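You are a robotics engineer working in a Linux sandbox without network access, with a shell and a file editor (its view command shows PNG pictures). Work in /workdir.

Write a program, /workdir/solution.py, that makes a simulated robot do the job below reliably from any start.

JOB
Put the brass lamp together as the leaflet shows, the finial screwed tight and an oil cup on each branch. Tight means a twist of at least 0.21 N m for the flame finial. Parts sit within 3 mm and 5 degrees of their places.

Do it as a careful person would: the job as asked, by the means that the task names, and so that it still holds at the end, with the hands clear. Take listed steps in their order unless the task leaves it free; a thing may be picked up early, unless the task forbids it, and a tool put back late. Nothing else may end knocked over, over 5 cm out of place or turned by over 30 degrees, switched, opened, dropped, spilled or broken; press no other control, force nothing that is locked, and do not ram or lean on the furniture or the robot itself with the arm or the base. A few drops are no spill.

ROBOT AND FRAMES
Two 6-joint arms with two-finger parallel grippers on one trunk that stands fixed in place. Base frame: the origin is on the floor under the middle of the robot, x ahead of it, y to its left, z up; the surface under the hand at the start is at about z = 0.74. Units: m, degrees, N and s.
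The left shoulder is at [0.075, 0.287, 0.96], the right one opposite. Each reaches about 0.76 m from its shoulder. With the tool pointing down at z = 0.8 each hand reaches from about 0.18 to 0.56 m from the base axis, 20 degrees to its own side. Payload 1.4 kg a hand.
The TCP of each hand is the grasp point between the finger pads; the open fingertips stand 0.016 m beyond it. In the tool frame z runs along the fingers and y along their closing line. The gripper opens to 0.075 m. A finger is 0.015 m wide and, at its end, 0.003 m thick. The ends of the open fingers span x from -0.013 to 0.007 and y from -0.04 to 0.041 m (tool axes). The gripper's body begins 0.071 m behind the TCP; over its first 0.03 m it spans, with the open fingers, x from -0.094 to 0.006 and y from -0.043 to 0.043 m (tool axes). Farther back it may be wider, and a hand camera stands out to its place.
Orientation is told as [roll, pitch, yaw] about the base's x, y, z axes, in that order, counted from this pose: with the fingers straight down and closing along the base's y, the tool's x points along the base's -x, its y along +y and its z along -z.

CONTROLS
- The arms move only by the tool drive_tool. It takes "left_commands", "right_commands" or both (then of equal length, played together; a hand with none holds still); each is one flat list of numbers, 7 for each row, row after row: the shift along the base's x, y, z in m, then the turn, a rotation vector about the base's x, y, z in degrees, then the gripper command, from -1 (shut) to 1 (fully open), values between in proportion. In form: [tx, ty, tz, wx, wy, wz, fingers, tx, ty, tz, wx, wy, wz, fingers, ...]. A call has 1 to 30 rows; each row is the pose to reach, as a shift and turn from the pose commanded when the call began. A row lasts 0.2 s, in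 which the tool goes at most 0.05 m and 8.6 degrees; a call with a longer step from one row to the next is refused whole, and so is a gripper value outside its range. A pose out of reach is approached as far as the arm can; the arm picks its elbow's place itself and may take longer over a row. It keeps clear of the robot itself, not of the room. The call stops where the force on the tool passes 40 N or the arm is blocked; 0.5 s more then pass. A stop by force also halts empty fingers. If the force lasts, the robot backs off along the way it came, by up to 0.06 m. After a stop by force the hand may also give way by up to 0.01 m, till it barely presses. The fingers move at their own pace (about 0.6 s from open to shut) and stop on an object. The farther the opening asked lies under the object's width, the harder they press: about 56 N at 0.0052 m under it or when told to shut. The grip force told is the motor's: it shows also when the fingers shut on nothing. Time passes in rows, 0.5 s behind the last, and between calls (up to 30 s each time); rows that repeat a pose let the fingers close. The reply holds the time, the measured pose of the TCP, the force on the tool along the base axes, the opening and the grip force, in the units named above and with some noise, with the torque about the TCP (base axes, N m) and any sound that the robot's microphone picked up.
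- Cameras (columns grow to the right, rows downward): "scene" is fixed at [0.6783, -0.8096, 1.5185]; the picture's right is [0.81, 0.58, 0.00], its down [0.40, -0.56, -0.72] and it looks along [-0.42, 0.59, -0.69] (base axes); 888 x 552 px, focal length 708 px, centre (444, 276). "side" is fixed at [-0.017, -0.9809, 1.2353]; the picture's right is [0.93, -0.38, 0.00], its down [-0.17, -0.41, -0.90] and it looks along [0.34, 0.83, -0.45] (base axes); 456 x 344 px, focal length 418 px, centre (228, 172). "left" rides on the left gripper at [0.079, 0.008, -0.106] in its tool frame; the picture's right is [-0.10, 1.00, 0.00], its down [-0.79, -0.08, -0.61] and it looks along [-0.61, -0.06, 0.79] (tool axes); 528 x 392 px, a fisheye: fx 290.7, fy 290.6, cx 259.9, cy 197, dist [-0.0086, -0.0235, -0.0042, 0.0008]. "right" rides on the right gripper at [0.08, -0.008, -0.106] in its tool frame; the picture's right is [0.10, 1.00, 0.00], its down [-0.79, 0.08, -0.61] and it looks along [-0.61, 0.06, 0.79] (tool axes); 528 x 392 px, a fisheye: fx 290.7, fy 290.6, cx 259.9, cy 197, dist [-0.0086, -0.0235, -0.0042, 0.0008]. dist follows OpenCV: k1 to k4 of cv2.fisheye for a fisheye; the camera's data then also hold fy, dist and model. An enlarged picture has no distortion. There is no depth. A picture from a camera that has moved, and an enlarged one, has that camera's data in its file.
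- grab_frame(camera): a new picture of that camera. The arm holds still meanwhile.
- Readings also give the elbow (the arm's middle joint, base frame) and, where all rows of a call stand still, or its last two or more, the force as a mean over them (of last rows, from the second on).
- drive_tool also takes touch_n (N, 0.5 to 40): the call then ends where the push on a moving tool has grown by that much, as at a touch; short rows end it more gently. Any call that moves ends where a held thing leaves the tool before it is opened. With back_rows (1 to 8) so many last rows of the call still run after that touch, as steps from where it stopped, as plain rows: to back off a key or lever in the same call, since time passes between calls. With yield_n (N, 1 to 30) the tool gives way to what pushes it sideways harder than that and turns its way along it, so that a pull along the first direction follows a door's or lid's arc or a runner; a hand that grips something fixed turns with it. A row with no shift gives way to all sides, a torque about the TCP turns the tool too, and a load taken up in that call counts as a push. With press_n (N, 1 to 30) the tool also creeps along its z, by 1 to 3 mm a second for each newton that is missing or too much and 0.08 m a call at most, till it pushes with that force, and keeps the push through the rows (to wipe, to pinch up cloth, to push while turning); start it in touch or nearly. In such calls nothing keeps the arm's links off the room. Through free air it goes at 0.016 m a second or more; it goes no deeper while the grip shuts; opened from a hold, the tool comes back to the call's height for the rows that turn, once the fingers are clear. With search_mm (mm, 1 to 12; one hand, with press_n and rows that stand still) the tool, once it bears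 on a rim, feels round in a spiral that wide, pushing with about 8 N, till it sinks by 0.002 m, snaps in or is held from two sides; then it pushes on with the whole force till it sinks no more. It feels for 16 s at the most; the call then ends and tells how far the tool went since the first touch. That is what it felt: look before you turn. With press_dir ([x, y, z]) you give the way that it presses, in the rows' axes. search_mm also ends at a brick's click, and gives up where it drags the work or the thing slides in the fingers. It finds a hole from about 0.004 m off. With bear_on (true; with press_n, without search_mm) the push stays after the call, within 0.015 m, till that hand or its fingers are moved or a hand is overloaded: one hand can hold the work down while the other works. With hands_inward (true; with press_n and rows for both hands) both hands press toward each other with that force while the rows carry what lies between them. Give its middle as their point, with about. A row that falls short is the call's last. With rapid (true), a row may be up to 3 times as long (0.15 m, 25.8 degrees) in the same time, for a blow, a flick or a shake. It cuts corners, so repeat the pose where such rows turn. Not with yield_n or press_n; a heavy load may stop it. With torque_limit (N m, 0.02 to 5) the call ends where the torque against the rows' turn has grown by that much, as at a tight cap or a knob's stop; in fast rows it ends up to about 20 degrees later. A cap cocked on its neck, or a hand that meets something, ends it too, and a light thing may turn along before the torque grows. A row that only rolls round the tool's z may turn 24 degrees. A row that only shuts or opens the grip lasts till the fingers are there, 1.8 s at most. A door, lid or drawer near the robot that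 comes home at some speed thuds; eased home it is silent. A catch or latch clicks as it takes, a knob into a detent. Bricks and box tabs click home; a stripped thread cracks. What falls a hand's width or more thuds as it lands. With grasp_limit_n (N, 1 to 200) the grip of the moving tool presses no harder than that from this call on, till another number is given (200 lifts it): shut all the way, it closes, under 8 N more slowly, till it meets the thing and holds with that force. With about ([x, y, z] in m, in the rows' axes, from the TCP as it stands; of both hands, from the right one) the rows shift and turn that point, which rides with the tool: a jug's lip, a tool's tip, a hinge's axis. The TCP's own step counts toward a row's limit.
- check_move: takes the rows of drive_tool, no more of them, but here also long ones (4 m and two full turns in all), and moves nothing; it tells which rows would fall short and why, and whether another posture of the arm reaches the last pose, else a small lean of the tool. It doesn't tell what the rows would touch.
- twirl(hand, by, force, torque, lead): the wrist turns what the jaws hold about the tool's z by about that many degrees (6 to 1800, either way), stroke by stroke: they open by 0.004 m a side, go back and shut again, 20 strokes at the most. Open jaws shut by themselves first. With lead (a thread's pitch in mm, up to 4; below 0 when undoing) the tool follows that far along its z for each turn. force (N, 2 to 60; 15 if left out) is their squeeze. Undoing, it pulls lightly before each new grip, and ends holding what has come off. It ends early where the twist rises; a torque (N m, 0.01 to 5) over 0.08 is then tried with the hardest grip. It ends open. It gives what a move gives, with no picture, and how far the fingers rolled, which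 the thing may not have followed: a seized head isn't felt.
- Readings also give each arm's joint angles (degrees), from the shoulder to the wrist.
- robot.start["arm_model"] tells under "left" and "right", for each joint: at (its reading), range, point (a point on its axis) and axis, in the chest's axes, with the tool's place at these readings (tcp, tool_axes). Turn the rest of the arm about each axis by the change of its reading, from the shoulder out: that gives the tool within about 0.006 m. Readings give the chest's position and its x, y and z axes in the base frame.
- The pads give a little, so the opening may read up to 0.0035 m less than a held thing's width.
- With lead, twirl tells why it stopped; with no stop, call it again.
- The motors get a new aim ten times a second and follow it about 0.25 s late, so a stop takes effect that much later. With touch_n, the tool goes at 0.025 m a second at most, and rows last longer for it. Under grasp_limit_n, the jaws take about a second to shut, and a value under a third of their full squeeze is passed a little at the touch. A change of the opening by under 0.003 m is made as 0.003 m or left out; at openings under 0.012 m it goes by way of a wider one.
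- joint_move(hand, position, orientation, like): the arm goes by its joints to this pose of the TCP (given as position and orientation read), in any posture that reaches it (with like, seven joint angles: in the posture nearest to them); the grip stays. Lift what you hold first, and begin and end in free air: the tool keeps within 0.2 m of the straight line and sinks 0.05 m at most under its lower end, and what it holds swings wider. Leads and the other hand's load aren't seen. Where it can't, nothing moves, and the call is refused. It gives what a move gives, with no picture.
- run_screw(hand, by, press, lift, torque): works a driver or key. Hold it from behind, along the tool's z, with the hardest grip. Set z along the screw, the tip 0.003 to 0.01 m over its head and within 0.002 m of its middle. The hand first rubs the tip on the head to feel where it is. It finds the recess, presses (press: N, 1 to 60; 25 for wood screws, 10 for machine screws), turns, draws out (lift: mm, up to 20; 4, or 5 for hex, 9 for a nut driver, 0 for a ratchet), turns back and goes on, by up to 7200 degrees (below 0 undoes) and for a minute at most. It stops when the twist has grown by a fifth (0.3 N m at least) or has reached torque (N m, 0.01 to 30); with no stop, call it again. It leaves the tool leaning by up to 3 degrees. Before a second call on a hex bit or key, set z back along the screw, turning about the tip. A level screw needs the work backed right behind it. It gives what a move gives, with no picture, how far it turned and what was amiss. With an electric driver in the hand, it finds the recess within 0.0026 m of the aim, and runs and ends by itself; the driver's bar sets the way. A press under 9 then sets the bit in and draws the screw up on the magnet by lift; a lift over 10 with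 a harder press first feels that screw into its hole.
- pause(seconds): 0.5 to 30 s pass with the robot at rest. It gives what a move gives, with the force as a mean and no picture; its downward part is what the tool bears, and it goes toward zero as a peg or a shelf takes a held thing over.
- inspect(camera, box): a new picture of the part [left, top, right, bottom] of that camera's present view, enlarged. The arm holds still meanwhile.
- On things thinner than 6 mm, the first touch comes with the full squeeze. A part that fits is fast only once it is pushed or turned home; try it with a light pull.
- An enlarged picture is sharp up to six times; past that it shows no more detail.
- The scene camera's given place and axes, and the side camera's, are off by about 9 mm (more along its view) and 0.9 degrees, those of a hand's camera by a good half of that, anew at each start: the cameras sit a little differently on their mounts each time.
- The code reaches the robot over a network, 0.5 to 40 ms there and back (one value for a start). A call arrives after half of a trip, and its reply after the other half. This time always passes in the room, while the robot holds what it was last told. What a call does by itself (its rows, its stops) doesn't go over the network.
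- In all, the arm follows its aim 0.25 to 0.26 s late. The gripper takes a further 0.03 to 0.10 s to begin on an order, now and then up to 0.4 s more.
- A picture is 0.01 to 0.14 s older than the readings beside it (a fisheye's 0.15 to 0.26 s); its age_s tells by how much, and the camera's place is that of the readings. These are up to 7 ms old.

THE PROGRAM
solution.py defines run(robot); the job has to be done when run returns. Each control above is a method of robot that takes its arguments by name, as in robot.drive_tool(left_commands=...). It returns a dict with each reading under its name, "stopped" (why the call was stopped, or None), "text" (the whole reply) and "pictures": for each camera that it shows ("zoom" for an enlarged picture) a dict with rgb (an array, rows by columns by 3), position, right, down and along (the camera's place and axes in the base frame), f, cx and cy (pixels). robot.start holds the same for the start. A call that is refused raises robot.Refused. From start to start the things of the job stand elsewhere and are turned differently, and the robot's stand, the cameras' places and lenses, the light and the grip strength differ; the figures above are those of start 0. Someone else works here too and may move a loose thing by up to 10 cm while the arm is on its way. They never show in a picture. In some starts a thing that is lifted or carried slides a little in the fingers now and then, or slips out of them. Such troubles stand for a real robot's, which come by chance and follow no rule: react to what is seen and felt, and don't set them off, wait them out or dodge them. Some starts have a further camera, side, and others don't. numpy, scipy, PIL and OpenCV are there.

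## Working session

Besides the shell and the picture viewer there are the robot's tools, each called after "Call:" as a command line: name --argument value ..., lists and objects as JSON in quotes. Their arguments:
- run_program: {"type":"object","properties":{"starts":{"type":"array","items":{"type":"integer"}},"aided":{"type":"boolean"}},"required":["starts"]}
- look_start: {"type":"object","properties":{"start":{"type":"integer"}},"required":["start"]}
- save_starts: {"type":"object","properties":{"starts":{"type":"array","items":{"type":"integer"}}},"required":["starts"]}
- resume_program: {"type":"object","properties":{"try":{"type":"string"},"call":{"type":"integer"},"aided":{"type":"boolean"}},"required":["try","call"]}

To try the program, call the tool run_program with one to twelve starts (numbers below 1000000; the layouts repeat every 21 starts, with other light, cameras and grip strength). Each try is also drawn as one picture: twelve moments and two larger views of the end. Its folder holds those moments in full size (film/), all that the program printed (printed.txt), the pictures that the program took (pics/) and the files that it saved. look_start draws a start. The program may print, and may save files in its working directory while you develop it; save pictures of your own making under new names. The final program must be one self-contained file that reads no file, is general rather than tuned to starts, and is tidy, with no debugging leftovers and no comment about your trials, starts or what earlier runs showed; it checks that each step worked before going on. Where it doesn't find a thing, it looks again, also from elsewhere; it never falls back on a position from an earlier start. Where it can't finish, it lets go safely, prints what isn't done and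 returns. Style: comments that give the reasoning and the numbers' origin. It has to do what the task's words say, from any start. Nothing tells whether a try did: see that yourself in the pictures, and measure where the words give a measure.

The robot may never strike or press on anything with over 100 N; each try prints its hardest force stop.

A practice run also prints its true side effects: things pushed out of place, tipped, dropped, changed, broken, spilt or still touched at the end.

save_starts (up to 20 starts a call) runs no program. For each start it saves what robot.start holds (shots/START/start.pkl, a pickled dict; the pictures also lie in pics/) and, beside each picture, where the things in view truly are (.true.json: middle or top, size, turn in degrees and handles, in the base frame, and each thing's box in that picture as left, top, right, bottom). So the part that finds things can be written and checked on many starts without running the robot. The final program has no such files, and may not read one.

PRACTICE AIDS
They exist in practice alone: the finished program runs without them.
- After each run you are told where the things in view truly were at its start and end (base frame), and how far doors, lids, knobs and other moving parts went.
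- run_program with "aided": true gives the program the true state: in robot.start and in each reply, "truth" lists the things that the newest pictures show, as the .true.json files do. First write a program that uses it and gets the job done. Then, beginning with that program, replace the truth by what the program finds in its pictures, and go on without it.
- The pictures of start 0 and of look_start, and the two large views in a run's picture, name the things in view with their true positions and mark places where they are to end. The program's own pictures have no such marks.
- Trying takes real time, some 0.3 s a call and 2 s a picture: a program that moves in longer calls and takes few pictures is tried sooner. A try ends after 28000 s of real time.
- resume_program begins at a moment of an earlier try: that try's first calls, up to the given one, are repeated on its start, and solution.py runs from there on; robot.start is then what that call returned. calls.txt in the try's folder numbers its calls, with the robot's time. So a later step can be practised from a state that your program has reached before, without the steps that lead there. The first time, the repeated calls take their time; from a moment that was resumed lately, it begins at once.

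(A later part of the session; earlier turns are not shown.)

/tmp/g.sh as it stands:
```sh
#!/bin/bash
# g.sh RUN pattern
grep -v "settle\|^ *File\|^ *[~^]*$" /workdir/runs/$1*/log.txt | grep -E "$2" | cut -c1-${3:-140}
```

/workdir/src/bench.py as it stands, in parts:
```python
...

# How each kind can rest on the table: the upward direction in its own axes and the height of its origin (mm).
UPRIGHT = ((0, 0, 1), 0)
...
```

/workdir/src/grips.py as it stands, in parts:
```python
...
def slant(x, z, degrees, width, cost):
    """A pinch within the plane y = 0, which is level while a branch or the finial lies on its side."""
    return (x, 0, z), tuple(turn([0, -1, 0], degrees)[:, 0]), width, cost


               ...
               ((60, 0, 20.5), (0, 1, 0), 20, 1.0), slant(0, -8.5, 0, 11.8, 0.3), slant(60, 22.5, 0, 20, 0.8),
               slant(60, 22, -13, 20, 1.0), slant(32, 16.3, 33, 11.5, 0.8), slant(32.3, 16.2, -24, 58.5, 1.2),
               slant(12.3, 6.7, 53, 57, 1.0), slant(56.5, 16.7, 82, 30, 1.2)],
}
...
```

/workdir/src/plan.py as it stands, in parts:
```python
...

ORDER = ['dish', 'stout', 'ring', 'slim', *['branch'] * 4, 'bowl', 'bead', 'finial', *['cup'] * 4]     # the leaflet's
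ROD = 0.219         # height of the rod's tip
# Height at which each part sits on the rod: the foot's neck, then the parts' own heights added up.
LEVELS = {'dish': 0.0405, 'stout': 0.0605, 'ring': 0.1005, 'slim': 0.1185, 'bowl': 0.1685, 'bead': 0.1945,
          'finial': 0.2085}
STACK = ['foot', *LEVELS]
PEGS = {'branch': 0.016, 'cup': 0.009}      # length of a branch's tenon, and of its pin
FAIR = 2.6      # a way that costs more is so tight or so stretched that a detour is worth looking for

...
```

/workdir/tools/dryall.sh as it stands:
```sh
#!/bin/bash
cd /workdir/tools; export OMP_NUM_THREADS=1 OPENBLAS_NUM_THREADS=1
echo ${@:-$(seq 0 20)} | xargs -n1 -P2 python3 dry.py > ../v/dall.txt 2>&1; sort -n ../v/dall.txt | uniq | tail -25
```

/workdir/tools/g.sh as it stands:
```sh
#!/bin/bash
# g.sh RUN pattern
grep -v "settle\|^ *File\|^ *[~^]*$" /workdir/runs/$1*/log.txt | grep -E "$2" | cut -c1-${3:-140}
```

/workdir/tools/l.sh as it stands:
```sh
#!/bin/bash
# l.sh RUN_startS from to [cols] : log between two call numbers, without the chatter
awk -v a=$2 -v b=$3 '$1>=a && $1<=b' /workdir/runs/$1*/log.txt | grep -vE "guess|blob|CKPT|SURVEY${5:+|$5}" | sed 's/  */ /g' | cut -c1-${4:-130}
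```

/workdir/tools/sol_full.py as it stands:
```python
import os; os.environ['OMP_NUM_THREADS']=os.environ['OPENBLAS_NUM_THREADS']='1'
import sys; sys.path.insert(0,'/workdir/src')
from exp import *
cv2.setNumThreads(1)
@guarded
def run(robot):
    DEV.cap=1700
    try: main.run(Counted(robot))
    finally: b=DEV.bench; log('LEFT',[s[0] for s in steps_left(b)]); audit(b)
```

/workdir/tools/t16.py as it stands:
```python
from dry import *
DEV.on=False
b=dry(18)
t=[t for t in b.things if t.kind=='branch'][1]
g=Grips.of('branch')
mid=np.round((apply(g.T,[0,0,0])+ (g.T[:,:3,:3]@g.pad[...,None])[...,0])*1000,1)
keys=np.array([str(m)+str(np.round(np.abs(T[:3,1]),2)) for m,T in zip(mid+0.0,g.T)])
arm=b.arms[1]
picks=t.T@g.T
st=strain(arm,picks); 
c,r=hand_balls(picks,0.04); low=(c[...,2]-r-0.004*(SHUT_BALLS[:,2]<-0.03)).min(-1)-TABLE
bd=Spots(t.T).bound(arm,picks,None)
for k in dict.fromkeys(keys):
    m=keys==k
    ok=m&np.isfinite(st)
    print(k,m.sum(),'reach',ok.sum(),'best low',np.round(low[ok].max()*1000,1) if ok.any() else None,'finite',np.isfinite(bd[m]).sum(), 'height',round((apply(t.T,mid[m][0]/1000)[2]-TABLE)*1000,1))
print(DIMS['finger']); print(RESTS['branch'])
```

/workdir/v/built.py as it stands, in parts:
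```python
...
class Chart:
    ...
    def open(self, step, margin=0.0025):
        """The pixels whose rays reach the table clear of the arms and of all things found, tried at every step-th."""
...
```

```bash
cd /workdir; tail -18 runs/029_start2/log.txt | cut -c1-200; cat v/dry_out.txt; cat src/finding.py
```

```text
  40 CRASH  line 196, in survey
    if not anchor(bench, camera):
           ~~~~~~^^^^^^^^^^^^^^^
  File "/workdir/src/finding.py", line 189, in anchor
    marks += bool(glance(bench, camera, thing, 0.7))
                  ~~~~~~^^^^^^^^^^^^^^^^^^^^^^^^^^^
  File "/workdir/src/moves.py", line 14, in glance
    return bench.measure(bench.snap(camera, thing.centre, thing.shape.radius + 0.008 + reach), thing, need=need)
           ~~~~~~~~~~~~~^^^^^^^^^^^^^^^^^^^^^^^^^^^^^^^^^^^^^^^^^^^^^^^^^^^^^^^^^^^^^^^^^^^^^^^^^^^^^^^^^^^^^^^^
  File "/workdir/src/bench.py", line 175, in measure
    self.waver(thing, shift, degrees)
    ~~~~~~~~~~^^^^^^^^^^^^^^^^^^^^^^^
  File "/workdir/src/bench.py", line 156, in waver
    if part is thing or part.kind == 'ring' and thing.kind in PEGS and thing.frame.parent:
                                                              ^^^^
NameError: name 'PEGS' is not defined

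  40 END 9.46 48.56 170
from moves import *


# --- Finding things ------------------------------------------------------------------------------------------

AREA = np.array([[0.15, -0.85], [0.9, 0.85]])       # the part of the table that is searched
PLACES = np.array([(x, y, TABLE) for x in np.arange(0.26, 0.58, 0.015) for y in np.arange(-0.54, 0.55, 0.015)])  # in easy reach
LANDMARKS = ('foot', 'dish', 'bowl')
BAND = 0.004        # m: the strip round an outline that tells what a thing stands against


def on_level(view, px, height=0.0):
    """Where the rays of the pixels come down to that height over the table."""
    C = view.camera.T
    d = view.rays(px) @ C[:3, :3].T
    return C[:3, 3] + d * ((TABLE + height - C[2, 3]) / np.minimum(d[..., 2], -0.05))[..., None]


def pixels(view, points):
    return view.project(apply(inv(view.camera.T), points))


def tints(rgb):
    """How brassy, how red and how light a colour is, as logarithms, so that light and cast only shift them."""
    return np.stack([brassiness(rgb), np.log((rgb[..., 0] + 5) / (rgb[..., 1] + 5)), np.log(rgb[..., 1] + 5)])


class Chart:
    """What a picture shows where, going by its colours against those of the table."""

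    def __init__(self, bench, view, table=None):
        self.bench, self.view, self.back = bench, view, inv(view.camera.T)
        colours = tints(view.level(0))
        if table is None:
            X = np.array([(x, y, TABLE) for x in np.arange(0.33, 0.65, 0.01) for y in np.arange(-0.6, 0.6, 0.01)])
            found = np.array([self.at(c, X[~bench.screen(view.camera)(view.camera.T[:3, 3], X)]) for c in colours])
            table = np.median(np.c_[found[:, found[2] > 3], [0.08, 0.3, 4]], axis=1)
        self.table = table
        yellow, red, light = colours - table[:, None, None]
        # Measured against the table: brass is 0.6 yellower, the block 0.15 yellower and as much less red.
        self.brass, self.white, self.dark = yellow > 0.3, (light > 0.55) & (yellow < 0.2), np.clip(-light - 0.3, 0, 1)
        self.wood = np.clip(np.minimum(2 * yellow, yellow - red), -0.1, 0.3) * ~self.brass * ~self.white
        self.bare, self.paper = (np.abs(yellow) < 0.2) & (np.abs(red) < 0.13) & (np.abs(light) < 0.5), None

    def at(self, image, points):
        return sample(image, self.view.project(apply(self.back, points)))

    def open(self, step, margin=0.0025):
        """The pixels whose rays reach the table clear of the arms and of all things found, tried at every step-th."""
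        view = self.view
        X = on_level(view, np.stack(np.meshgrid(np.arange(0, view.w, step), np.arange(0, view.h, step)), -1) + step // 2)
        free = ((X[..., :2] > AREA[0]) & (X[..., :2] < AREA[1])).all(-1)
        hidden = self.bench.screen(view.camera, self.bench.loose('block')[0], margin=margin)
        free[free] = np.concatenate([~hidden(view.camera.T[:3, 3], part) for part in np.array_split(X[free], 16)])
        return np.repeat(np.repeat(free, step, 0), step, 1)[:view.h, :view.w]

    def remainder(self):
        """Blank out all that is accounted for. Unlike the floor, the leaflet is white with brass printed on it."""
        free, self.back = self.open(4, 0.003), inv(self.view.camera.T)
        self.white, self.wood, self.dark = self.white * free, self.wood * free, self.dark * free
        ink = self.brass & free & (cv2.blur(self.white.astype(np.float32), (15, 15)) > 0.4)
        self.paper = self.white * np.minimum(cv2.blur(ink.astype(np.float32), (71, 71)) / 0.02, 1)
        self.paper -= 0.7 * (free & ~self.white & ~self.brass)
        return self


def stencils(kind):
    """Groups of points on and round the block or the leaflet, each with the colour it should or should not have."""
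    def patch(xs, ys, z):
        return np.array([(x, y, z) for x in xs for y in ys]) / 1000

    if kind == 'block':     # its four holes stand in a row, 45 mm apart
        across, along, holes = np.linspace(-36, 36, 4), np.linspace(-84, 84, 7), np.linspace(-67.5, 67.5, 4)
        rim = [patch(*side, 9) for s in (1, -1) for side in (([64 * s], along), (across, [110 * s]))]
        return [(patch(across, along, 18), 'wood', 4), (np.vstack(rim), 'wood', -3),
                (patch([-30, -25], np.r_[holes - 2, holes + 2], 18), 'dark', 1), (patch([-27], [-45, 0, 45], 18), 'dark', -1)]
    lean, along, up = turn([0, 1, 0], 30), np.linspace(-200, 200, 11), (20, 45, 70)
    return [(np.vstack([patch([0], along, z) for z in (12, 70, 140)]) @ lean.T, 'paper', 2),
            (patch([0], along, 10) @ lean.T, 'paper', 0.7), (patch([-6, -16], along, 0), 'white', -0.7),
            *((np.vstack([patch([0], [204 * s], z) for z in up]) @ lean.T, 'paper', 0.25) for s in (1, -1)),
            *((np.vstack([patch([0], [218 * s], z) for z in up]) @ lean.T, 'white', -0.15) for s in (1, -1))]


def find_fixture(thing, charts, nearest):
    """Try the block or the leaflet at all places beyond an x and at all turns, then ever more finely."""
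    places = np.array([(x, y, TABLE) for x in np.arange(nearest, 0.9, 0.02) for y in np.arange(-0.6, 0.6, 0.02)])
    poses = pose(turn(UP, np.arange(-180, 180, 15.0) / (1 if thing.kind == 'block' else 6))[:, None], places).reshape(-1, 4, 4)
    draw = np.random.default_rng(0)
    for scatter in (0.01, 0.007, 0.004, 0.002, 0.001, 0):
        score = sum(weight * np.concatenate([chart.at(getattr(chart, colour), apply(part, points)).mean(1)
                                             for part in np.array_split(poses, 10)])
                    for chart in charts for points, colour, weight in stencils(thing.kind))
        poses = np.repeat(poses[np.argsort(-score)[:250]], 30, 0)
        poses = poses @ pose(turn(UP, draw.normal(0, 400 * scatter, len(poses))), draw.normal(0, scatter, (len(poses), 3)) * [1, 1, 0])
    log('fixture', thing.kind, score.max(), poses[0][:3, 3] * 100, heading(poses[0][:3, 0]))  # DEV
    if score.max() > 1:     # about what one clear view gives
        thing.frame.put(poses[0], resting(0.005, 2))
        thing.lost = False


def settle_on(bench, view, guesses, need):
    """Fit each guess (thing, pose, doubt, bonus) and keep the best, if it is good enough."""
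    best, before = (need, None), [(thing, thing.T) for thing, *_ in guesses]
    for thing, T, cov, bonus in guesses:
        thing.frame.put(T, cov)
        # The guess is made from this very picture, so the camera's own doubt matters only for the table's place.
        table = bench.belief.spread(thing.frame, view.camera, T[:3, 3])
        trace = Trace(view, view.camera.T, thing.shape, T, table, bench.screen(view.camera, thing))
        if trace.refine((0.005, 0.003)) > need - 0.25:
            trace.refine((0.002, 0.001))
        if trace.worth + bonus > best[0] - 0.12:
            trace = trace.polished()
        if trace.share > 0.45 and trace.worth + bonus > best[0]:
            best = trace.worth + bonus, thing, trace, cov
        log('      guess', thing.kind, T[2, :3], heading(T[:3, 0]), bonus, trace.worth, trace.share)  # DEV
    for thing, T in before:
        thing.frame.put(T, resting(0.01, 10))
    if best[1]:
        _, thing, trace, cov = best
        show(trace, thing.kind + '!', 0)  # DEV
        thing.frame.put(trace.guess, cov + resting(0.1, 0))
        bench.accept(trace, thing.frame)
        thing.lost = False
        DEV.found(bench, thing, view)  # DEV
    return bool(best[1])


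def identify(bench, chart, at):
    """Tell which lost part makes the brass round a point of an enlarged picture, by its outline, and place it."""
    view, found = chart.view, []
    scale = norm(at - view.camera.T[:3, 3]) / view.f / 0.0012        # shrunk to 1.2 mm a pixel
    image = cv2.resize((2 * chart.brass - 1).astype(np.float32) * chart.open(6), None, fx=scale, fy=scale, interpolation=cv2.INTER_AREA)
    pad, middle = 70, pixels(view, at)
    image, band = np.pad(image, pad), np.ones((2 * int(BAND / 0.0012) + 1,) * 2, np.uint8)
    for kind in {thing.kind for thing in bench.lost()}:
        thing = min((t for t in bench.lost() if t.kind == kind), key=lambda t: norm(t.centre - at))
        shape, mine = thing.shape, []
        for rest in RESTS[kind] + FALLEN.get(kind, []) * thing.seen:
            period = 360 if abs(rest[0][2]) < 1 or kind in LYING else SYMMETRY.get(kind, 1)
            for R in turn(UP, np.arange(0, period, 6.0 if period == 72 else 12.0)):
                height = apply(laid(kind, rest, R, at), shape.centre)[2] - TABLE
                px = pixels(view, apply(laid(kind, rest, R, on_level(view, middle, height)), shape.pts)) * scale
                corner = px.min(0) - len(band)
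                px = ((px - corner) * 16).astype(np.int32)
                inside = np.zeros(px.max(0)[::-1] // 16 + len(band), np.uint8)
                for hull in shape.hulls:
                    cv2.fillConvexPoly(inside, cv2.convexHull(px[hull]), 1, cv2.LINE_8, 4)
                around = cv2.dilate(inside, band) - inside
                if all(np.less(inside.shape, image.shape)):
                    kernel = (inside / inside.sum() - 0.6 * around / around.sum()).astype(np.float32)
                    _, score, _, place = cv2.minMaxLoc(cv2.matchTemplate(image, kernel, cv2.TM_CCORR))
                    place = on_level(view, middle + (np.array(place) - pad - corner) / scale, height)
                    loose = rest != UPRIGHT
                    cov = resting(0.003, 6 * (period > 1)) + doubt(0.0015, 5) * loose
                    # A part's underside has fewer marks to miss than its top, so it has to fit clearly better.
                    mine.append((thing, laid(kind, rest, R, place), cov, 0.3 * (score - 1.5) - 0.05 * (rest not in RESTS[kind])))
        found += sorted(mine, key=lambda guess: -guess[3])[:8]
    found = sorted(found, key=lambda guess: -guess[3])[:16]
    return settle_on(bench, view, [guess for guess in found if guess[3] > max(found[0][3] - 0.1, -0.22)], 0.62)


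def review(bench, chart):
    """Give up as lost any loose part that should show in the picture and does not."""
    view = chart.view
    for thing in bench.things:
        if not (thing.lost or thing.fitted or thing.kind in FIXTURES or thing.frame.parent):
            X = thing.skin()[::10]
            X = X[chart.at(view.rgb.max(2), X) > 0]
            X = X[~bench.screen(view.camera, thing, margin=0.004)(view.camera.T[:3, 3], X)]
            thing.lost = len(X) > 0.06 * len(thing.skin()) and chart.at(chart.brass, X).mean() < 0.3
            if thing.lost: log('MISSING', thing.kind, view.name, thing.centre * 100)  # DEV


def anchor(bench, camera):
    """Correct a camera's pose by a few things that are known; false if it stays too unsure to go by.

    While it is unsure, only things that are too large to be mistaken will do."""
    def sure(thing):
        return np.trace(bench.belief.spread(thing.frame, bench.cameras[camera], thing.centre)[:3, :3]) < 0.012 ** 2

    known = sorted((t for t in bench.things if not t.lost and t.kind not in FIXTURES), key=lambda t: -t.shape.radius)
    if not any(thing.kind in LANDMARKS for thing in known):
        for thing in known:
            thing.lost = True
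        return True
    marks = 0
    for thing in known:
        if marks < 4 and (thing.kind in LANDMARKS or sure(thing)):
            marks += bool(glance(bench, camera, thing, 0.7))
    log('SURVEY', camera, marks)  # DEV
    return marks > 0 or sure(known[0])


def survey(bench, camera):
    """Look for all lost parts in one camera's view. Gives its chart in a list, if it could be used."""
    if not anchor(bench, camera):
        return []
    view = bench.snap(camera)
    chart = Chart(bench, view)
    review(bench, chart)
    left = chart.brass & chart.open(3)
    for _ in range(30):
        count, labels, stats, middles = cv2.connectedComponentsWithStats(left.astype(np.uint8))
        at = on_level(view, middles, 0.012)
        size = norm(at - view.camera.T[:3, 3]) / view.f
        area = stats[:, 4] * size ** 2 * (np.arange(count) > 0)
        k = area.argmax()
        if area[k] < 0.00015 or not bench.lost():
            break
        blob = labels == k
        around = (cv2.dilate(blob.astype(np.uint8), np.ones((9, 9))) > 0) & ~blob
        # Brass with white all round it is printed on the leaflet, or lies beyond the table.
        zoom = chart.white[around].mean() < 0.5 and bench.snap(camera, at[k], norm(stats[k, 2:4]) * size[k] / 2 + 0.012)
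        log('   blob', at[k] * 100, area[k] * 1e6, bool(zoom))  # DEV
        if zoom and DEV.dump: DEV.keep(bench, zoom, chart.table, at[k])  # DEV
        if zoom and identify(bench, Chart(bench, zoom, chart.table), at[k]):
            x, y = np.nonzero(left.T)
            left[y, x] = ~bench.screen(view.camera, bench.loose('block')[0], margin=0.0025)(
                view.camera.T[:3, 3], on_level(view, np.column_stack([x, y])))
        else:
            left &= ~blob
    DEV.keep(bench, view)  # DEV
    return [chart]


# Poses of the left hand from which its camera overlooks the table: x, y, azimuth and tilt. They are
# 0.28 m over the table, so 0.06 m over the rod, and at the right they are mirrored.
LOOKOUTS = [(0.32, 0.13, -20, 15), (0.31, 0.45, 30, 12), (0.46, 0.2, 0, 22), (0.45, 0.47, 15, 20), (0.24, 0.25, -50, 12)]


def look_from(bench, arm, x, y, azimuth, tilt):
    s = -MIRROR[arm.side]
    try:
        park(bench, bench.other(arm))
        arm.grip(0.075)
        travel(bench, arm, pose(tilted(azimuth * s, tilt), [x, y * s, 1.02]))
    except Trouble:     # wherever the hand has got to, it sees something
        arm.relax()
    return survey(bench, arm.side)


def find_all(bench):
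    """Find whatever part is lost: in the scene camera's view, then from ever more places with the hands'."""
    if bench.lost():
        for arm in bench.arms:
            park(bench, arm)
        survey(bench, 'scene')
    arms = sorted(bench.arms, key=lambda arm: sum(norm(SHOULDER[arm.side] - thing.centre) for thing in bench.lost()))
    for place in LOOKOUTS:
        for arm in arms:
            if bench.lost():
                look_from(bench, arm, *place)
            if bench.lost():
                survey(bench, 'scene')
    if bench.lost():
        raise Trouble('not found: ' + ', '.join(thing.kind for thing in bench.lost()))


def firm_ground(bench, charts):
    """The edges of a stretch that is surely table: between the parts and the patches that show its bare colour."""
    bare = np.any([chart.at(chart.bare, PLACES[:, None] + circle(0.025, 0, 12)).all(1) for chart in charts], 0)
    parts = [thing.centre for thing in bench.things if thing.kind not in FIXTURES]
    return ConvexHull(np.vstack([*parts, PLACES[bare]])[:, :2]).equations


def get_ready(bench):
    """Raise the hands, calibrate their cameras, and find all things. Till then the hands keep above the rod."""
    kinds = ['foot', *ORDER, *FIXTURES]
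    bench.things = [Thing(bench, kind, pose(p=[0.45, 0, 0]), resting(0.1, 0)) for kind in kinds]
    for arm in bench.arms:
        lean = turn(np.cross(arm.T[:3, 3] - SHOULDER[arm.side], UP), 15)
        arm.follow([pose(lean @ arm.T[:3, :3], [*arm.T[:2, 3], 1.02])])
    bench.clutter = np.array([(x, y, TABLE + ROD) for x in np.arange(0.2, 0.8, 0.02) for y in np.arange(-0.7, 0.7, 0.02)])
    for arm in bench.arms:
        park(bench, arm)
    for arm in bench.arms:
        bench.calibrate(arm)
    survey(bench, 'scene')
    charts = [chart.remainder() for arm in bench.arms for chart in look_from(bench, arm, *LOOKOUTS[0])]
    park(bench, bench.arms[1])
    charts += [chart.remainder() for chart in survey(bench, 'scene')]
    find_all(bench)
    foot, = bench.loose('foot')
    find_fixture(bench.loose('block')[0], charts, 0.25)
    find_fixture(bench.loose('leaflet')[0], charts, foot.T[0, 3] + 0.08)     # it stands behind the work
    foot.fitted, bench.clutter = True, np.zeros((0, 3))
    for thing in bench.things:
        thing.seen = True
    bench.ground = firm_ground(bench, charts)
```

```bash
cd /workdir; tools/ed <<'E'
blk = '''ORDER = ['dish', 'stout', 'ring', 'slim', *['branch'] * 4, 'bowl', 'bead', 'finial', *['cup'] * 4]     # the leaflet's
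ROD = 0.219         # height of the rod's tip
# Height at which each part sits on the rod: the foot's neck, then the parts' own heights added up.
LEVELS = {'dish': 0.0405, 'stout': 0.0605, 'ring': 0.1005, 'slim': 0.1185, 'bowl': 0.1685, 'bead': 0.1945,
          'finial': 0.2085}
STACK = ['foot', *LEVELS]
PEGS = {'branch': 0.016, 'cup': 0.009}      # length of a branch's tenon, and of its pin
'''
sub('plan.py',(blk,''))
sub('bench.py',("# How each kind can rest on the table",blk+"# How each kind can rest on the table"))
E
cat > tools/names.py <<'E'
import sys,dis,builtins,importlib,types; sys.path.insert(0,'/workdir/src')
for m in 'kin view shapes models belief edges arm space bench grips plan moves turns finding job main'.split():
    M=importlib.import_module(m); todo=[compile(open(M.__file__).read(),m,'exec')]
    while todo:
        c=todo.pop(); todo+=[k for k in c.co_consts if isinstance(k,types.CodeType)]
        for i in dis.get_instructions(c):
            if i.opname=='LOAD_GLOBAL' and not hasattr(M,i.argval) and not hasattr(builtins,i.argval): print(m,c.co_name,i.argval)
E
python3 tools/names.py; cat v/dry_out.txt
```

```text
(no output)
```

Call:
run_program --starts '[2,7,15]' --aided true

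```text
start 2: the program ran to its end; ended at 255 s after 257 calls; force stops 0; side effects: none; picture: runs/030_start2/film.png
truly, at the start (base frame, m): lamp foot middle [0.45, 0.09, 0.849], turned -90.0 degrees; drip dish middle [0.529, 0.25, 0.75], turned 16.0 degrees; stout lamp stem middle [0.422, 0.359, 0.76], turned -62.0 degrees; branch ring middle [0.405, 0.276, 0.749], turned -38.0 degrees; slim lamp stem middle [0.325, 0.237, 0.765], turned -41.0 degrees; star oil bowl middle [0.548, 0.407, 0.753], turned -98.0 degrees; lamp bead middle [0.332, 0.382, 0.747], turned -39.0 degrees; lamp branch middle [0.337, -0.277, 0.748], turned 28.0 degrees; small oil cup middle [0.62, -0.257, 0.754], turned 172.0 degrees; lamp branch middle [0.439, -0.253, 0.748], turned -2.0 degrees; small oil cup middle [0.583, 0.056, 0.754], turned -63.0 degrees; lamp branch middle [0.343, 0.073, 0.748], turned -93.0 degrees; small oil cup middle [0.336, -0.183, 0.754], turned -86.0 degrees; lamp branch middle [0.389, -0.095, 0.748], turned 131.0 degrees; small oil cup middle [0.727, -0.041, 0.754], turned -44.0 degrees; flame finial middle [0.64, 0.14, 0.749], turned 178.0 degrees
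truly, at the end (base frame, m): lamp foot middle [0.45, 0.09, 0.849], turned -90.0 degrees; drip dish middle [0.529, 0.25, 0.75], turned 16.0 degrees; stout lamp stem middle [0.422, 0.359, 0.76], turned -62.0 degrees; branch ring middle [0.405, 0.276, 0.749], turned -38.0 degrees; slim lamp stem middle [0.325, 0.237, 0.765], turned -41.0 degrees; star oil bowl middle [0.548, 0.407, 0.753], turned -98.0 degrees; lamp bead middle [0.332, 0.382, 0.747], turned -39.0 degrees; lamp branch middle [0.414, -0.402, 0.748], turned 146.0 degrees; small oil cup middle [0.62, -0.257, 0.754], turned 172.0 degrees; lamp branch middle [0.439, -0.253, 0.748], turned -2.0 degrees; small oil cup middle [0.583, 0.056, 0.754], turned -63.0 degrees; lamp branch middle [0.343, 0.073, 0.748], turned -93.0 degrees; small oil cup middle [0.336, -0.183, 0.754], turned -86.0 degrees; lamp branch middle [0.403, 0.485, 0.748], turned 177.0 degrees; small oil cup middle [0.727, -0.041, 0.754], turned -44.0 degrees; flame finial middle [0.64, 0.14, 0.749], turned 178.0 degrees

start 7: the program ran to its end; ended at 242 s after 242 calls; force stops 0; side effects: none; picture: runs/030_start7/film.png
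truly, at the start (base frame, m): lamp foot middle [0.451, 0.046, 0.849], turned -90.0 degrees; drip dish middle [0.547, 0.211, 0.75], turned 8.0 degrees; stout lamp stem middle [0.428, 0.201, 0.76], turned -97.0 degrees; branch ring middle [0.357, 0.25, 0.749], turned -97.0 degrees; slim lamp stem middle [0.375, 0.427, 0.765], turned 56.0 degrees; star oil bowl middle [0.513, 0.491, 0.753], turned 155.0 degrees; lamp bead middle [0.429, 0.378, 0.747], turned -85.0 degrees; lamp branch middle [0.348, 0.174, 0.748], turned -3.0 degrees; small oil cup middle [0.582, 0.074, 0.754], turned 126.0 degrees; lamp branch middle [0.317, -0.197, 0.748], turned -96.0 degrees; small oil cup middle [0.403, -0.185, 0.754], turned -36.0 degrees; lamp branch middle [0.725, -0.071, 0.748], turned -168.0 degrees; small oil cup middle [0.322, -0.015, 0.754], turned 161.0 degrees; lamp branch middle [0.407, -0.289, 0.748], turned 101.0 degrees; small oil cup middle [0.681, -0.191, 0.754], turned 90.0 degrees; flame finial middle [0.531, 0.363, 0.749], turned 166.0 degrees
truly, at the end (base frame, m): lamp foot middle [0.451, 0.046, 0.849], turned -90.0 degrees; drip dish middle [0.547, 0.211, 0.75], turned 8.0 degrees; stout lamp stem middle [0.471, 0.28, 0.76], turned -101.0 degrees; branch ring middle [0.357, 0.25, 0.749], turned -97.0 degrees; slim lamp stem middle [0.375, 0.427, 0.765], turned 56.0 degrees; star oil bowl middle [0.513, 0.491, 0.753], turned 155.0 degrees; lamp bead middle [0.429, 0.378, 0.747], turned -85.0 degrees; lamp branch middle [0.336, 0.148, 0.748], turned -3.0 degrees; small oil cup middle [0.582, 0.074, 0.754], turned 126.0 degrees; lamp branch middle [0.324, -0.162, 0.748], turned -123.0 degrees; small oil cup middle [0.403, -0.185, 0.754], turned -36.0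 degrees; lamp branch middle [0.725, -0.071, 0.748], turned -168.0 degrees; small oil cup middle [0.322, -0.015, 0.754], turned 161.0 degrees; lamp branch middle [0.474, -0.423, 0.748], turned -63.0 degrees; small oil cup middle [0.681, -0.191, 0.754], turned 90.0 degrees; flame finial middle [0.531, 0.363, 0.749], turned 166.0 degrees

start 15: the program ran to its end; ended at 173 s after 176 calls; force stops 0; side effects: none; picture: runs/030_start15/film.png
truly, at the start (base frame, m): lamp foot middle [0.45, 0.09, 0.849], turned -90.0 degrees; drip dish middle [0.572, 0.279, 0.75], turned 167.0 degrees; stout lamp stem middle [0.359, 0.297, 0.76], turned 180.0 degrees; branch ring middle [0.434, 0.27, 0.749], turned -147.0 degrees; slim lamp stem middle [0.461, 0.362, 0.765], turned 51.0 degrees; star oil bowl middle [0.593, 0.427, 0.753], turned 130.0 degrees; lamp bead middle [0.53, 0.574, 0.747], turned -76.0 degrees; lamp branch middle [0.631, -0.162, 0.748], turned 67.0 degrees; small oil cup middle [0.341, -0.053, 0.754], turned -101.0 degrees; lamp branch middle [0.435, -0.085, 0.748], turned 75.0 degrees; small oil cup middle [0.574, 0.031, 0.754], turned 169.0 degrees; lamp branch middle [0.593, 0.105, 0.748], turned -176.0 degrees; small oil cup middle [0.383, -0.166, 0.754], turned -124.0 degrees; lamp branch middle [0.689, 0.022, 0.748], turned -122.0 degrees; small oil cup middle [0.458, -0.282, 0.754], turned 75.0 degrees; flame finial middle [0.328, 0.186, 0.749], turned 162.0 degrees
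truly, at the end (base frame, m): lamp foot middle [0.45, 0.09, 0.849], turned -90.0 degrees; drip dish middle [0.572, 0.279, 0.75], turned 167.0 degrees; stout lamp stem middle [0.359, 0.297, 0.76], turned 180.0 degrees; branch ring middle [0.434, 0.27, 0.749], turned -147.0 degrees; slim lamp stem middle [0.461, 0.362, 0.765], turned 51.0 degrees; star oil bowl middle [0.593, 0.427, 0.753], turned 130.0 degrees; lamp bead middle [0.53, 0.574, 0.747], turned -76.0 degrees; lamp branch middle [0.631, -0.162, 0.748], turned 67.0 degrees; small oil cup middle [0.341, -0.053, 0.754], turned -101.0 degrees; lamp branch middle [0.372, 0.431, 0.748], turned 153.0 degrees; small oil cup middle [0.574, 0.031, 0.754], turned 169.0 degrees; lamp branch middle [0.593, 0.105, 0.748], turned -176.0 degrees; small oil cup middle [0.383, -0.166, 0.754], turned -124.0 degrees; lamp branch middle [0.689, 0.022, 0.748], turned -122.0 degrees; small oil cup middle [0.458, -0.282, 0.754], turned 75.0 degrees; flame finial middle [0.328, 0.186, 0.749], turned 162.0 degrees
```

```bash
cd /workdir; tools/g.sh 030 "TEST\|closed\|in hand\|UPRIGHT\|TROUBLE\|before close\|CRASH\|blocked" 130; cat v/dry_out.txt
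```

```text
4 65s 367 ok R(br 0.0) rake R(br 0.0) rake R(br 0.0) di0.8 st0.4 ri0.9 sl0.4 br0.9 br1.7 br2.1 br2.6@40 fork br2.0 bo0.3 be1.2 fiinf R(fi 1.0) fi1.0 cu0.2 cu0.2 cu0.2 cu2.7 R(cu 1.3) cu1.3
10 52s 343 ok R(br 0.0) di0.8 st0.4 ri0.9 sl0.3 br0.8 br1.5 br1.9 brinf R(br 1.1) br2.3@60 fork br1.5 fork bo0.4 be1.2 fi1.4 cu0.1 cu0.2 cu0.3 cu1.5
15 128s 385 ok R(br 0.0) rake R(br 0.0) di0.9 st0.4 ri0.9 sl0.4 br1.8 br1.9 brinf R(br 1.0) br2.2@60 fork br1.5 brinf R(br 1.0) br2.4@80 fork br1.6 bo0.3 be1.1 fi1.0 cu0.2 cu0.2 cu0.2 cu2.9 R(cu 0.6) cu0.6
18 148s 417 ok R(br 0.0) rake R(br 0.0) rake R(br 0.0) rake R(br 0.0) rake R(br 0.0) di0.8 st0.3 ri0.9 sl0.3 br2.5 brinf R(br 1.1) br1.4 brinf R(br 1.1) br2.5@-100 fork br1.6 brinf R(br 1.1) br2.1@-40 fork br1.4 bo0.3 be1.1 fi1.8 cu0.2 cu0.2 cu0.4 cu2.8 R(cu 0.6) cu0.6
```

```bash
cd /workdir; cat tools/g.sh; grep -hE "TEST|closed|in hand|UPRIGHT|TROUBLE|before close|CRASH|blocked" runs/030_start{2,7,15}/log.txt | cut -c1-120
```

```text
#!/bin/bash
# g.sh RUN pattern
grep -v "settle\|^ *File\|^ *[~^]*$" /workdir/runs/$1*/log.txt | grep -E "$2" | cut -c1-${3:-140}
  64 TEST 57.0 2.41
  75 before close [-0.2  0.1 -0.6  0.9 -0.7  4.2]
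  76 closed 55.4 57.0
  79 in hand 55.4 [ 0.2  0.3 -0.8 -0.9 -1.   0. ]
  96 TEST 58.5 2.4
 106 before close [ 0.3  0.1 -0.  -1.4 -2.1  3.1]
 107 closed 53.8 58.5
 110 in hand 53.8 [ 3.8  2.8  2.1 -1.4  1.1  6.5]
 113 UPRIGHT 58.5 True 53.8 [ 0.6  0.9  0.5  0.3 -1.1  1.6]
 123 TROUBLE the right arm was stopped: stopped in row 4 (right hand): the held thing left the tool; the commanded pose 
 148 TEST 11.5 1.87
 166 before close [ 0.6 -1.   0.5 -4.3 -3.  -1.6]
 167 closed 8.9 11.5
 170 in hand 8.9 [-2.3 -0.1  0.7  0.2  0.2 -1.5]
 189 TEST 30.0 2.0
 198 before close [-0.2  0.3 -0.2 -1.9  5.5  5.1]
 199 closed 25.4 30.0
 202 in hand 25.4 [-0.9  0.1 -3.   1.4 -1.4  0.2]
 205 UPRIGHT 30.0 True 25.4 [2.  0.4 2.  0.3 0.8 0.3]
 223 TEST 20.0 1.66
 234 before close [ 0.   0.2 -0.5 -3.3  1.3 -1.5]
 235 closed 18.8 20.0
 238 in hand 18.8 [-0.2  0.2  0.7 -1.  -0.1 -0.8]
 241 UPRIGHT 20.0 True 18.8 [-0.2 -0.  -0.1  0.2 -0.1  0. ]
  62 TEST 58.5 2.33
  75 before close [ 0.8  0.3 -0.6  1.  -2.4 -0. ]
  76 closed 54.1 58.5
  79 in hand 54.1 [ 3.6  1.7  2.9 -0.1 -3.4  3.3]
  82 UPRIGHT 58.5 True 54.1 [ 0.2  0.1 -0.6  0.7  0.9  1.7]
  99 TEST 57.0 2.4
 110 before close [0.5 0.2 0.8 1.5 3.8 1.2]
 111 closed 55.8 57.0
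 114 in hand 55.8 [ 0.2  0.1 -0.2  0.6 -0.7  0.7]
 119 UPRIGHT 57.0 True 55.8 [-0.   0.   0.1 -0.3 -0.  -0.1]
 138 TEST 20.0 1.64
 149 before close [-0.6  0.6  0.1  2.  -0.9 -4.7]
 150 closed 18.7 20.0
 153 in hand 18.7 [-2.8 -0.7  0.5 -1.2  0.2  0.4]
 156 UPRIGHT 20.0 True 18.7 [ 1.1  0.7 -1.1  1.4 -1.6 -0.3]
 173 TEST 30.0 2.01
 185 before close [ 0.1 -0.   0.6  0.  -0.9 -1.9]
 186 closed 25.8 30.0
 189 in hand 25.8 [ 6.  -8.9  1.9  0.8 -0.7 -9.9]
 192 UPRIGHT 30.0 True 25.8 [ 0.5 -1.4 -2.  -2.4  0.9 -1.2]
 208 TEST 11.5 1.98
 219 before close [ 0.3  0.4 -0.3  1.2 -2.3  1.9]
 220 closed 8.8 11.5
 223 in hand 8.8 [-0.4  0.5 -0.3 -0.6 -0.7 -1.3]
 226 UPRIGHT 11.5 True 8.8 [-0.  -0.1 -0.  -0.2  0.1 -0.1]
  62 TEST 30.0 inf
  62 TEST 57.0 inf
  62 TEST 20.0 1.97
  73 before close [ 0.4 -0.4 -0.5 -2.4 -6.7 -3.1]
  74 closed 18.4 20.0
  77 in hand 18.4 [-0.7  0.1 -0.3 -0.2  0.  -0.4]
  82 UPRIGHT 20.0 True 18.4 [-0.1  0.1  0.2  0.1  0.1 -0.1]
  98 TEST 11.5 2.0
 111 before close [-0.3 -0.1 -1.   1.4  0.6 -3.8]
 112 closed 8.8 11.5
 115 in hand 8.8 [-1.1 -0.2 -0.9  0.5 -0.8  1.3]
 120 UPRIGHT 11.5 True 8.8 [-0.1 -0.1  0.1 -0.1 -0.  -0.2]
 140 TEST 58.5 2.53
 152 before close [-0.2  0.5  0.4  1.5  0.7 -0.6]
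 153 closed 54.6 58.5
 156 in hand 54.6 [-4.4  2.4  0.7 -1.6 -0.5 -5.8]
 159 UPRIGHT 58.5 True 53.8 [-2.4  2.   0.8 -1.6  0.1 -3.4]
```

```bash
cd /workdir; tools/l.sh 030_start2 113 148 150 | grep -v guess | head -40; tail -5 runs/030_start15/log.txt | cut -c1-150
```

```text
 113 fit#45 right branch q 0.94 sur 1 share 0.89 [ 0.7 0.3 -1. ] 
 113 UPRIGHT 58.5 True 53.8 [ 0.6 0.9 0.5 0.3 -1.1 1.6]
 113 put down branch [31.8 -6.7 74.7] 26.57 [0.1 1. 0. ]
 116 fit#46 right branch q 0.91 sur 0 share 0.88 [ 0.1 0. -0.1] 
 120 down 4.0 [ 0.1 0.4 5.3 2.6 -2.3 -4.9] [-0.7 0.3 -0.1]
 121 down -1.0 [ 0.3 0.4 -0.2 1.1 -1.3 -5. ] [-0.2 0.1 0. ]
 123 TROUBLE the right arm was stopped: stopped in row 4 (right hand): the held thing left the tool; the commanded pose is now the measured one
 133 fit#47 scene foot q 0.94 sur 0 share 1.00 [ 0. -0.1 -0.1] 
 134 fit#48 scene bowl q 0.92 sur 2 share 1.00 [-0.5 0.7 0.8] 
 135 fit#49 scene dish q 1.00 sur 0 share 1.00 [ 0.3 -0.5 -0.4] 
 136 fit#50 scene branch q 0.87 sur 1 share 1.00 [-0.2 0.2 0. ] 
 143 fit#51 right foot q 0.93 sur 2 share 0.97 [ 2.8 -2.4 -0.3] 
 144 fit#52 right bowl q 0.83 sur 8 share 1.00 [-2.6 0. 1.4] 
 145 fit#53 right dish q 0.99 sur 22 share 0.84 [-0.2 0.2 1.7] 
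 146 fit#54 right branch q 0.86 sur 2 share 1.00 [-0.7 1.1 0.9] 
 148 fit#55 right branch! q 0.86 sur 2 share 1.00 [-1.6 -3.5 1. ] 
 148 FOUND branch right ok d [2.2 2.1 0.8] yaw 0 up [ 0. 1. -0.] true [0.1 1. 0. ]
 148 TEST 11.5 1.87
 166    down 4.0 [  2.2   0.6   5.2   5.9 -10.8  -2.7] [-0.2 -0.8  0.2]
 168    down -1.0 [ 2.2  1.2 -0.2  5.  -9.2 -1.9] [0.2 0.  0.3]
 170    down -6.0 [  2.2   1.2  -0.7   5.9 -10.7  -2.2] [0.  0.  2.6]
 176    fit#55 left branch q 0.94 sur 1 share 1.00 [ 1.3 -0.4 -1.1] 
 176 END 16.29 193.67 210
```

```bash
cd /workdir; tools/ed <<'E'
sub('grips.py',("slant(32.3, 16.2, -24, 58.5, 1.2)","slant(32, 16, -28, 58, 1.6)"),("slant(56.5, 16.7, 82, 30, 1.2)","slant(56.5, 16.7, 85, 29.5, 1.2)"))
E
cd tools; OMP_NUM_THREADS=1 python3 t16.py | head -12; cd ..; sed -i 's/DEV.cap=1700/DEV.cap=2600/' tools/sol_full.py; cp tools/sol_full.py solution.py; python3 tools/names.py; tools/dryall.sh 1 7 17 20
```

```text
[3.5 0.  9. ][0. 1. 0.] 249 reach 25 best low -44.5 finite 0 height 6.3
[20.  0. 26.][0. 1. 0.] 232 reach 27 best low -44.6 finite 0 height 7.3
[45.   0.   7.5][0. 1. 0.] 193 reach 30 best low -42.3 finite 0 height 8.8
[60.   0.  20.5][0. 1. 0.] 251 reach 30 best low -41.4 finite 0 height 9.7
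[ 0.   0.  -8.5][1. 0. 0.] 82 reach 10 best low -0.7 finite 0 height 6.1
[60.   0.  22.5][1. 0. 0.] 90 reach 5 best low 3.3 finite 4 height 9.7
[60.  0. 22.][1.  0.  0.2] 150 reach 11 best low 3.3 finite 6 height 9.7
[32.   0.  16.3][0.8 0.  0.5] 34 reach 7 best low 1.9 finite 3 height 8.0
[32.  0. 16.][0.9 0.  0.5] 142 reach 21 best low 1.7 finite 3 height 8.0
[12.3  0.   6.7][0.6 0.  0.8] 193 reach 36 best low 1.9 finite 5 height 6.8
[56.5  0.  16.7][0.1 0.  1. ] 226 reach 37 best low 5.0 finite 11 height 9.5
[(16.0, 4.79, -4.66, 0.0, 1.8, 1.8), (14.4, 6.33, -6.33, -0.24, 2.72, 2.31), (-12.92, 6.59, -30.9, 0.69, 6.58, 4.0), (-35.0, 6.9, -52.97, 1.97, 14.29, 6.0), (-56.0, 8.22, -85.0, 2.88, 20.8, 10.0)]
1 22s 327 ok R(cu 0.0) R(fi 0.0) rake di0.9 st0.4 ri0.9 sl0.4 br1.6 br1.6 br1.6 br2.5@-20 fork br1.9 bo0.3 be1.1 fi1.7 cu0.2 cu0.2 cu0.3 cu0.6
7 70s 354 ok R(br 0.0) rake di0.8 st0.3 ri0.9 sl0.4 br1.6 br2.5@40 fork br1.8 br3.9@-60 R(br 1.1) br2.3@-40 fork br1.7 brinf R(br 1.1) br2.2@-40 fork br1.6 bo0.3 be1.1 fi1.2 cu0.2 cu0.2 cu0.5 cu1.3
17 34s 347 ok R(br 0.0) rake R(br 0.0) di0.9 st0.4 ri0.9 sl0.3 br1.6 br1.6 br2.3 br2.6@100 fork br1.7 fork bo0.4 be1.2 fi1.1 cu0.1 cu0.2 cu1.2 cu2.8 R(cu 0.3) cu0.3
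20 44s 344 ok R(cu 0.0) di0.8 st0.3 ri0.9 sl0.4 br1.4 br2.1 br2.7@20 fork br2.1 brinf R(br 1.0) br2.4@80 fork br1.6 bo0.3 be1.1 fi1.1 cu0.2 cu0.2 cu0.2 cu1.9
```

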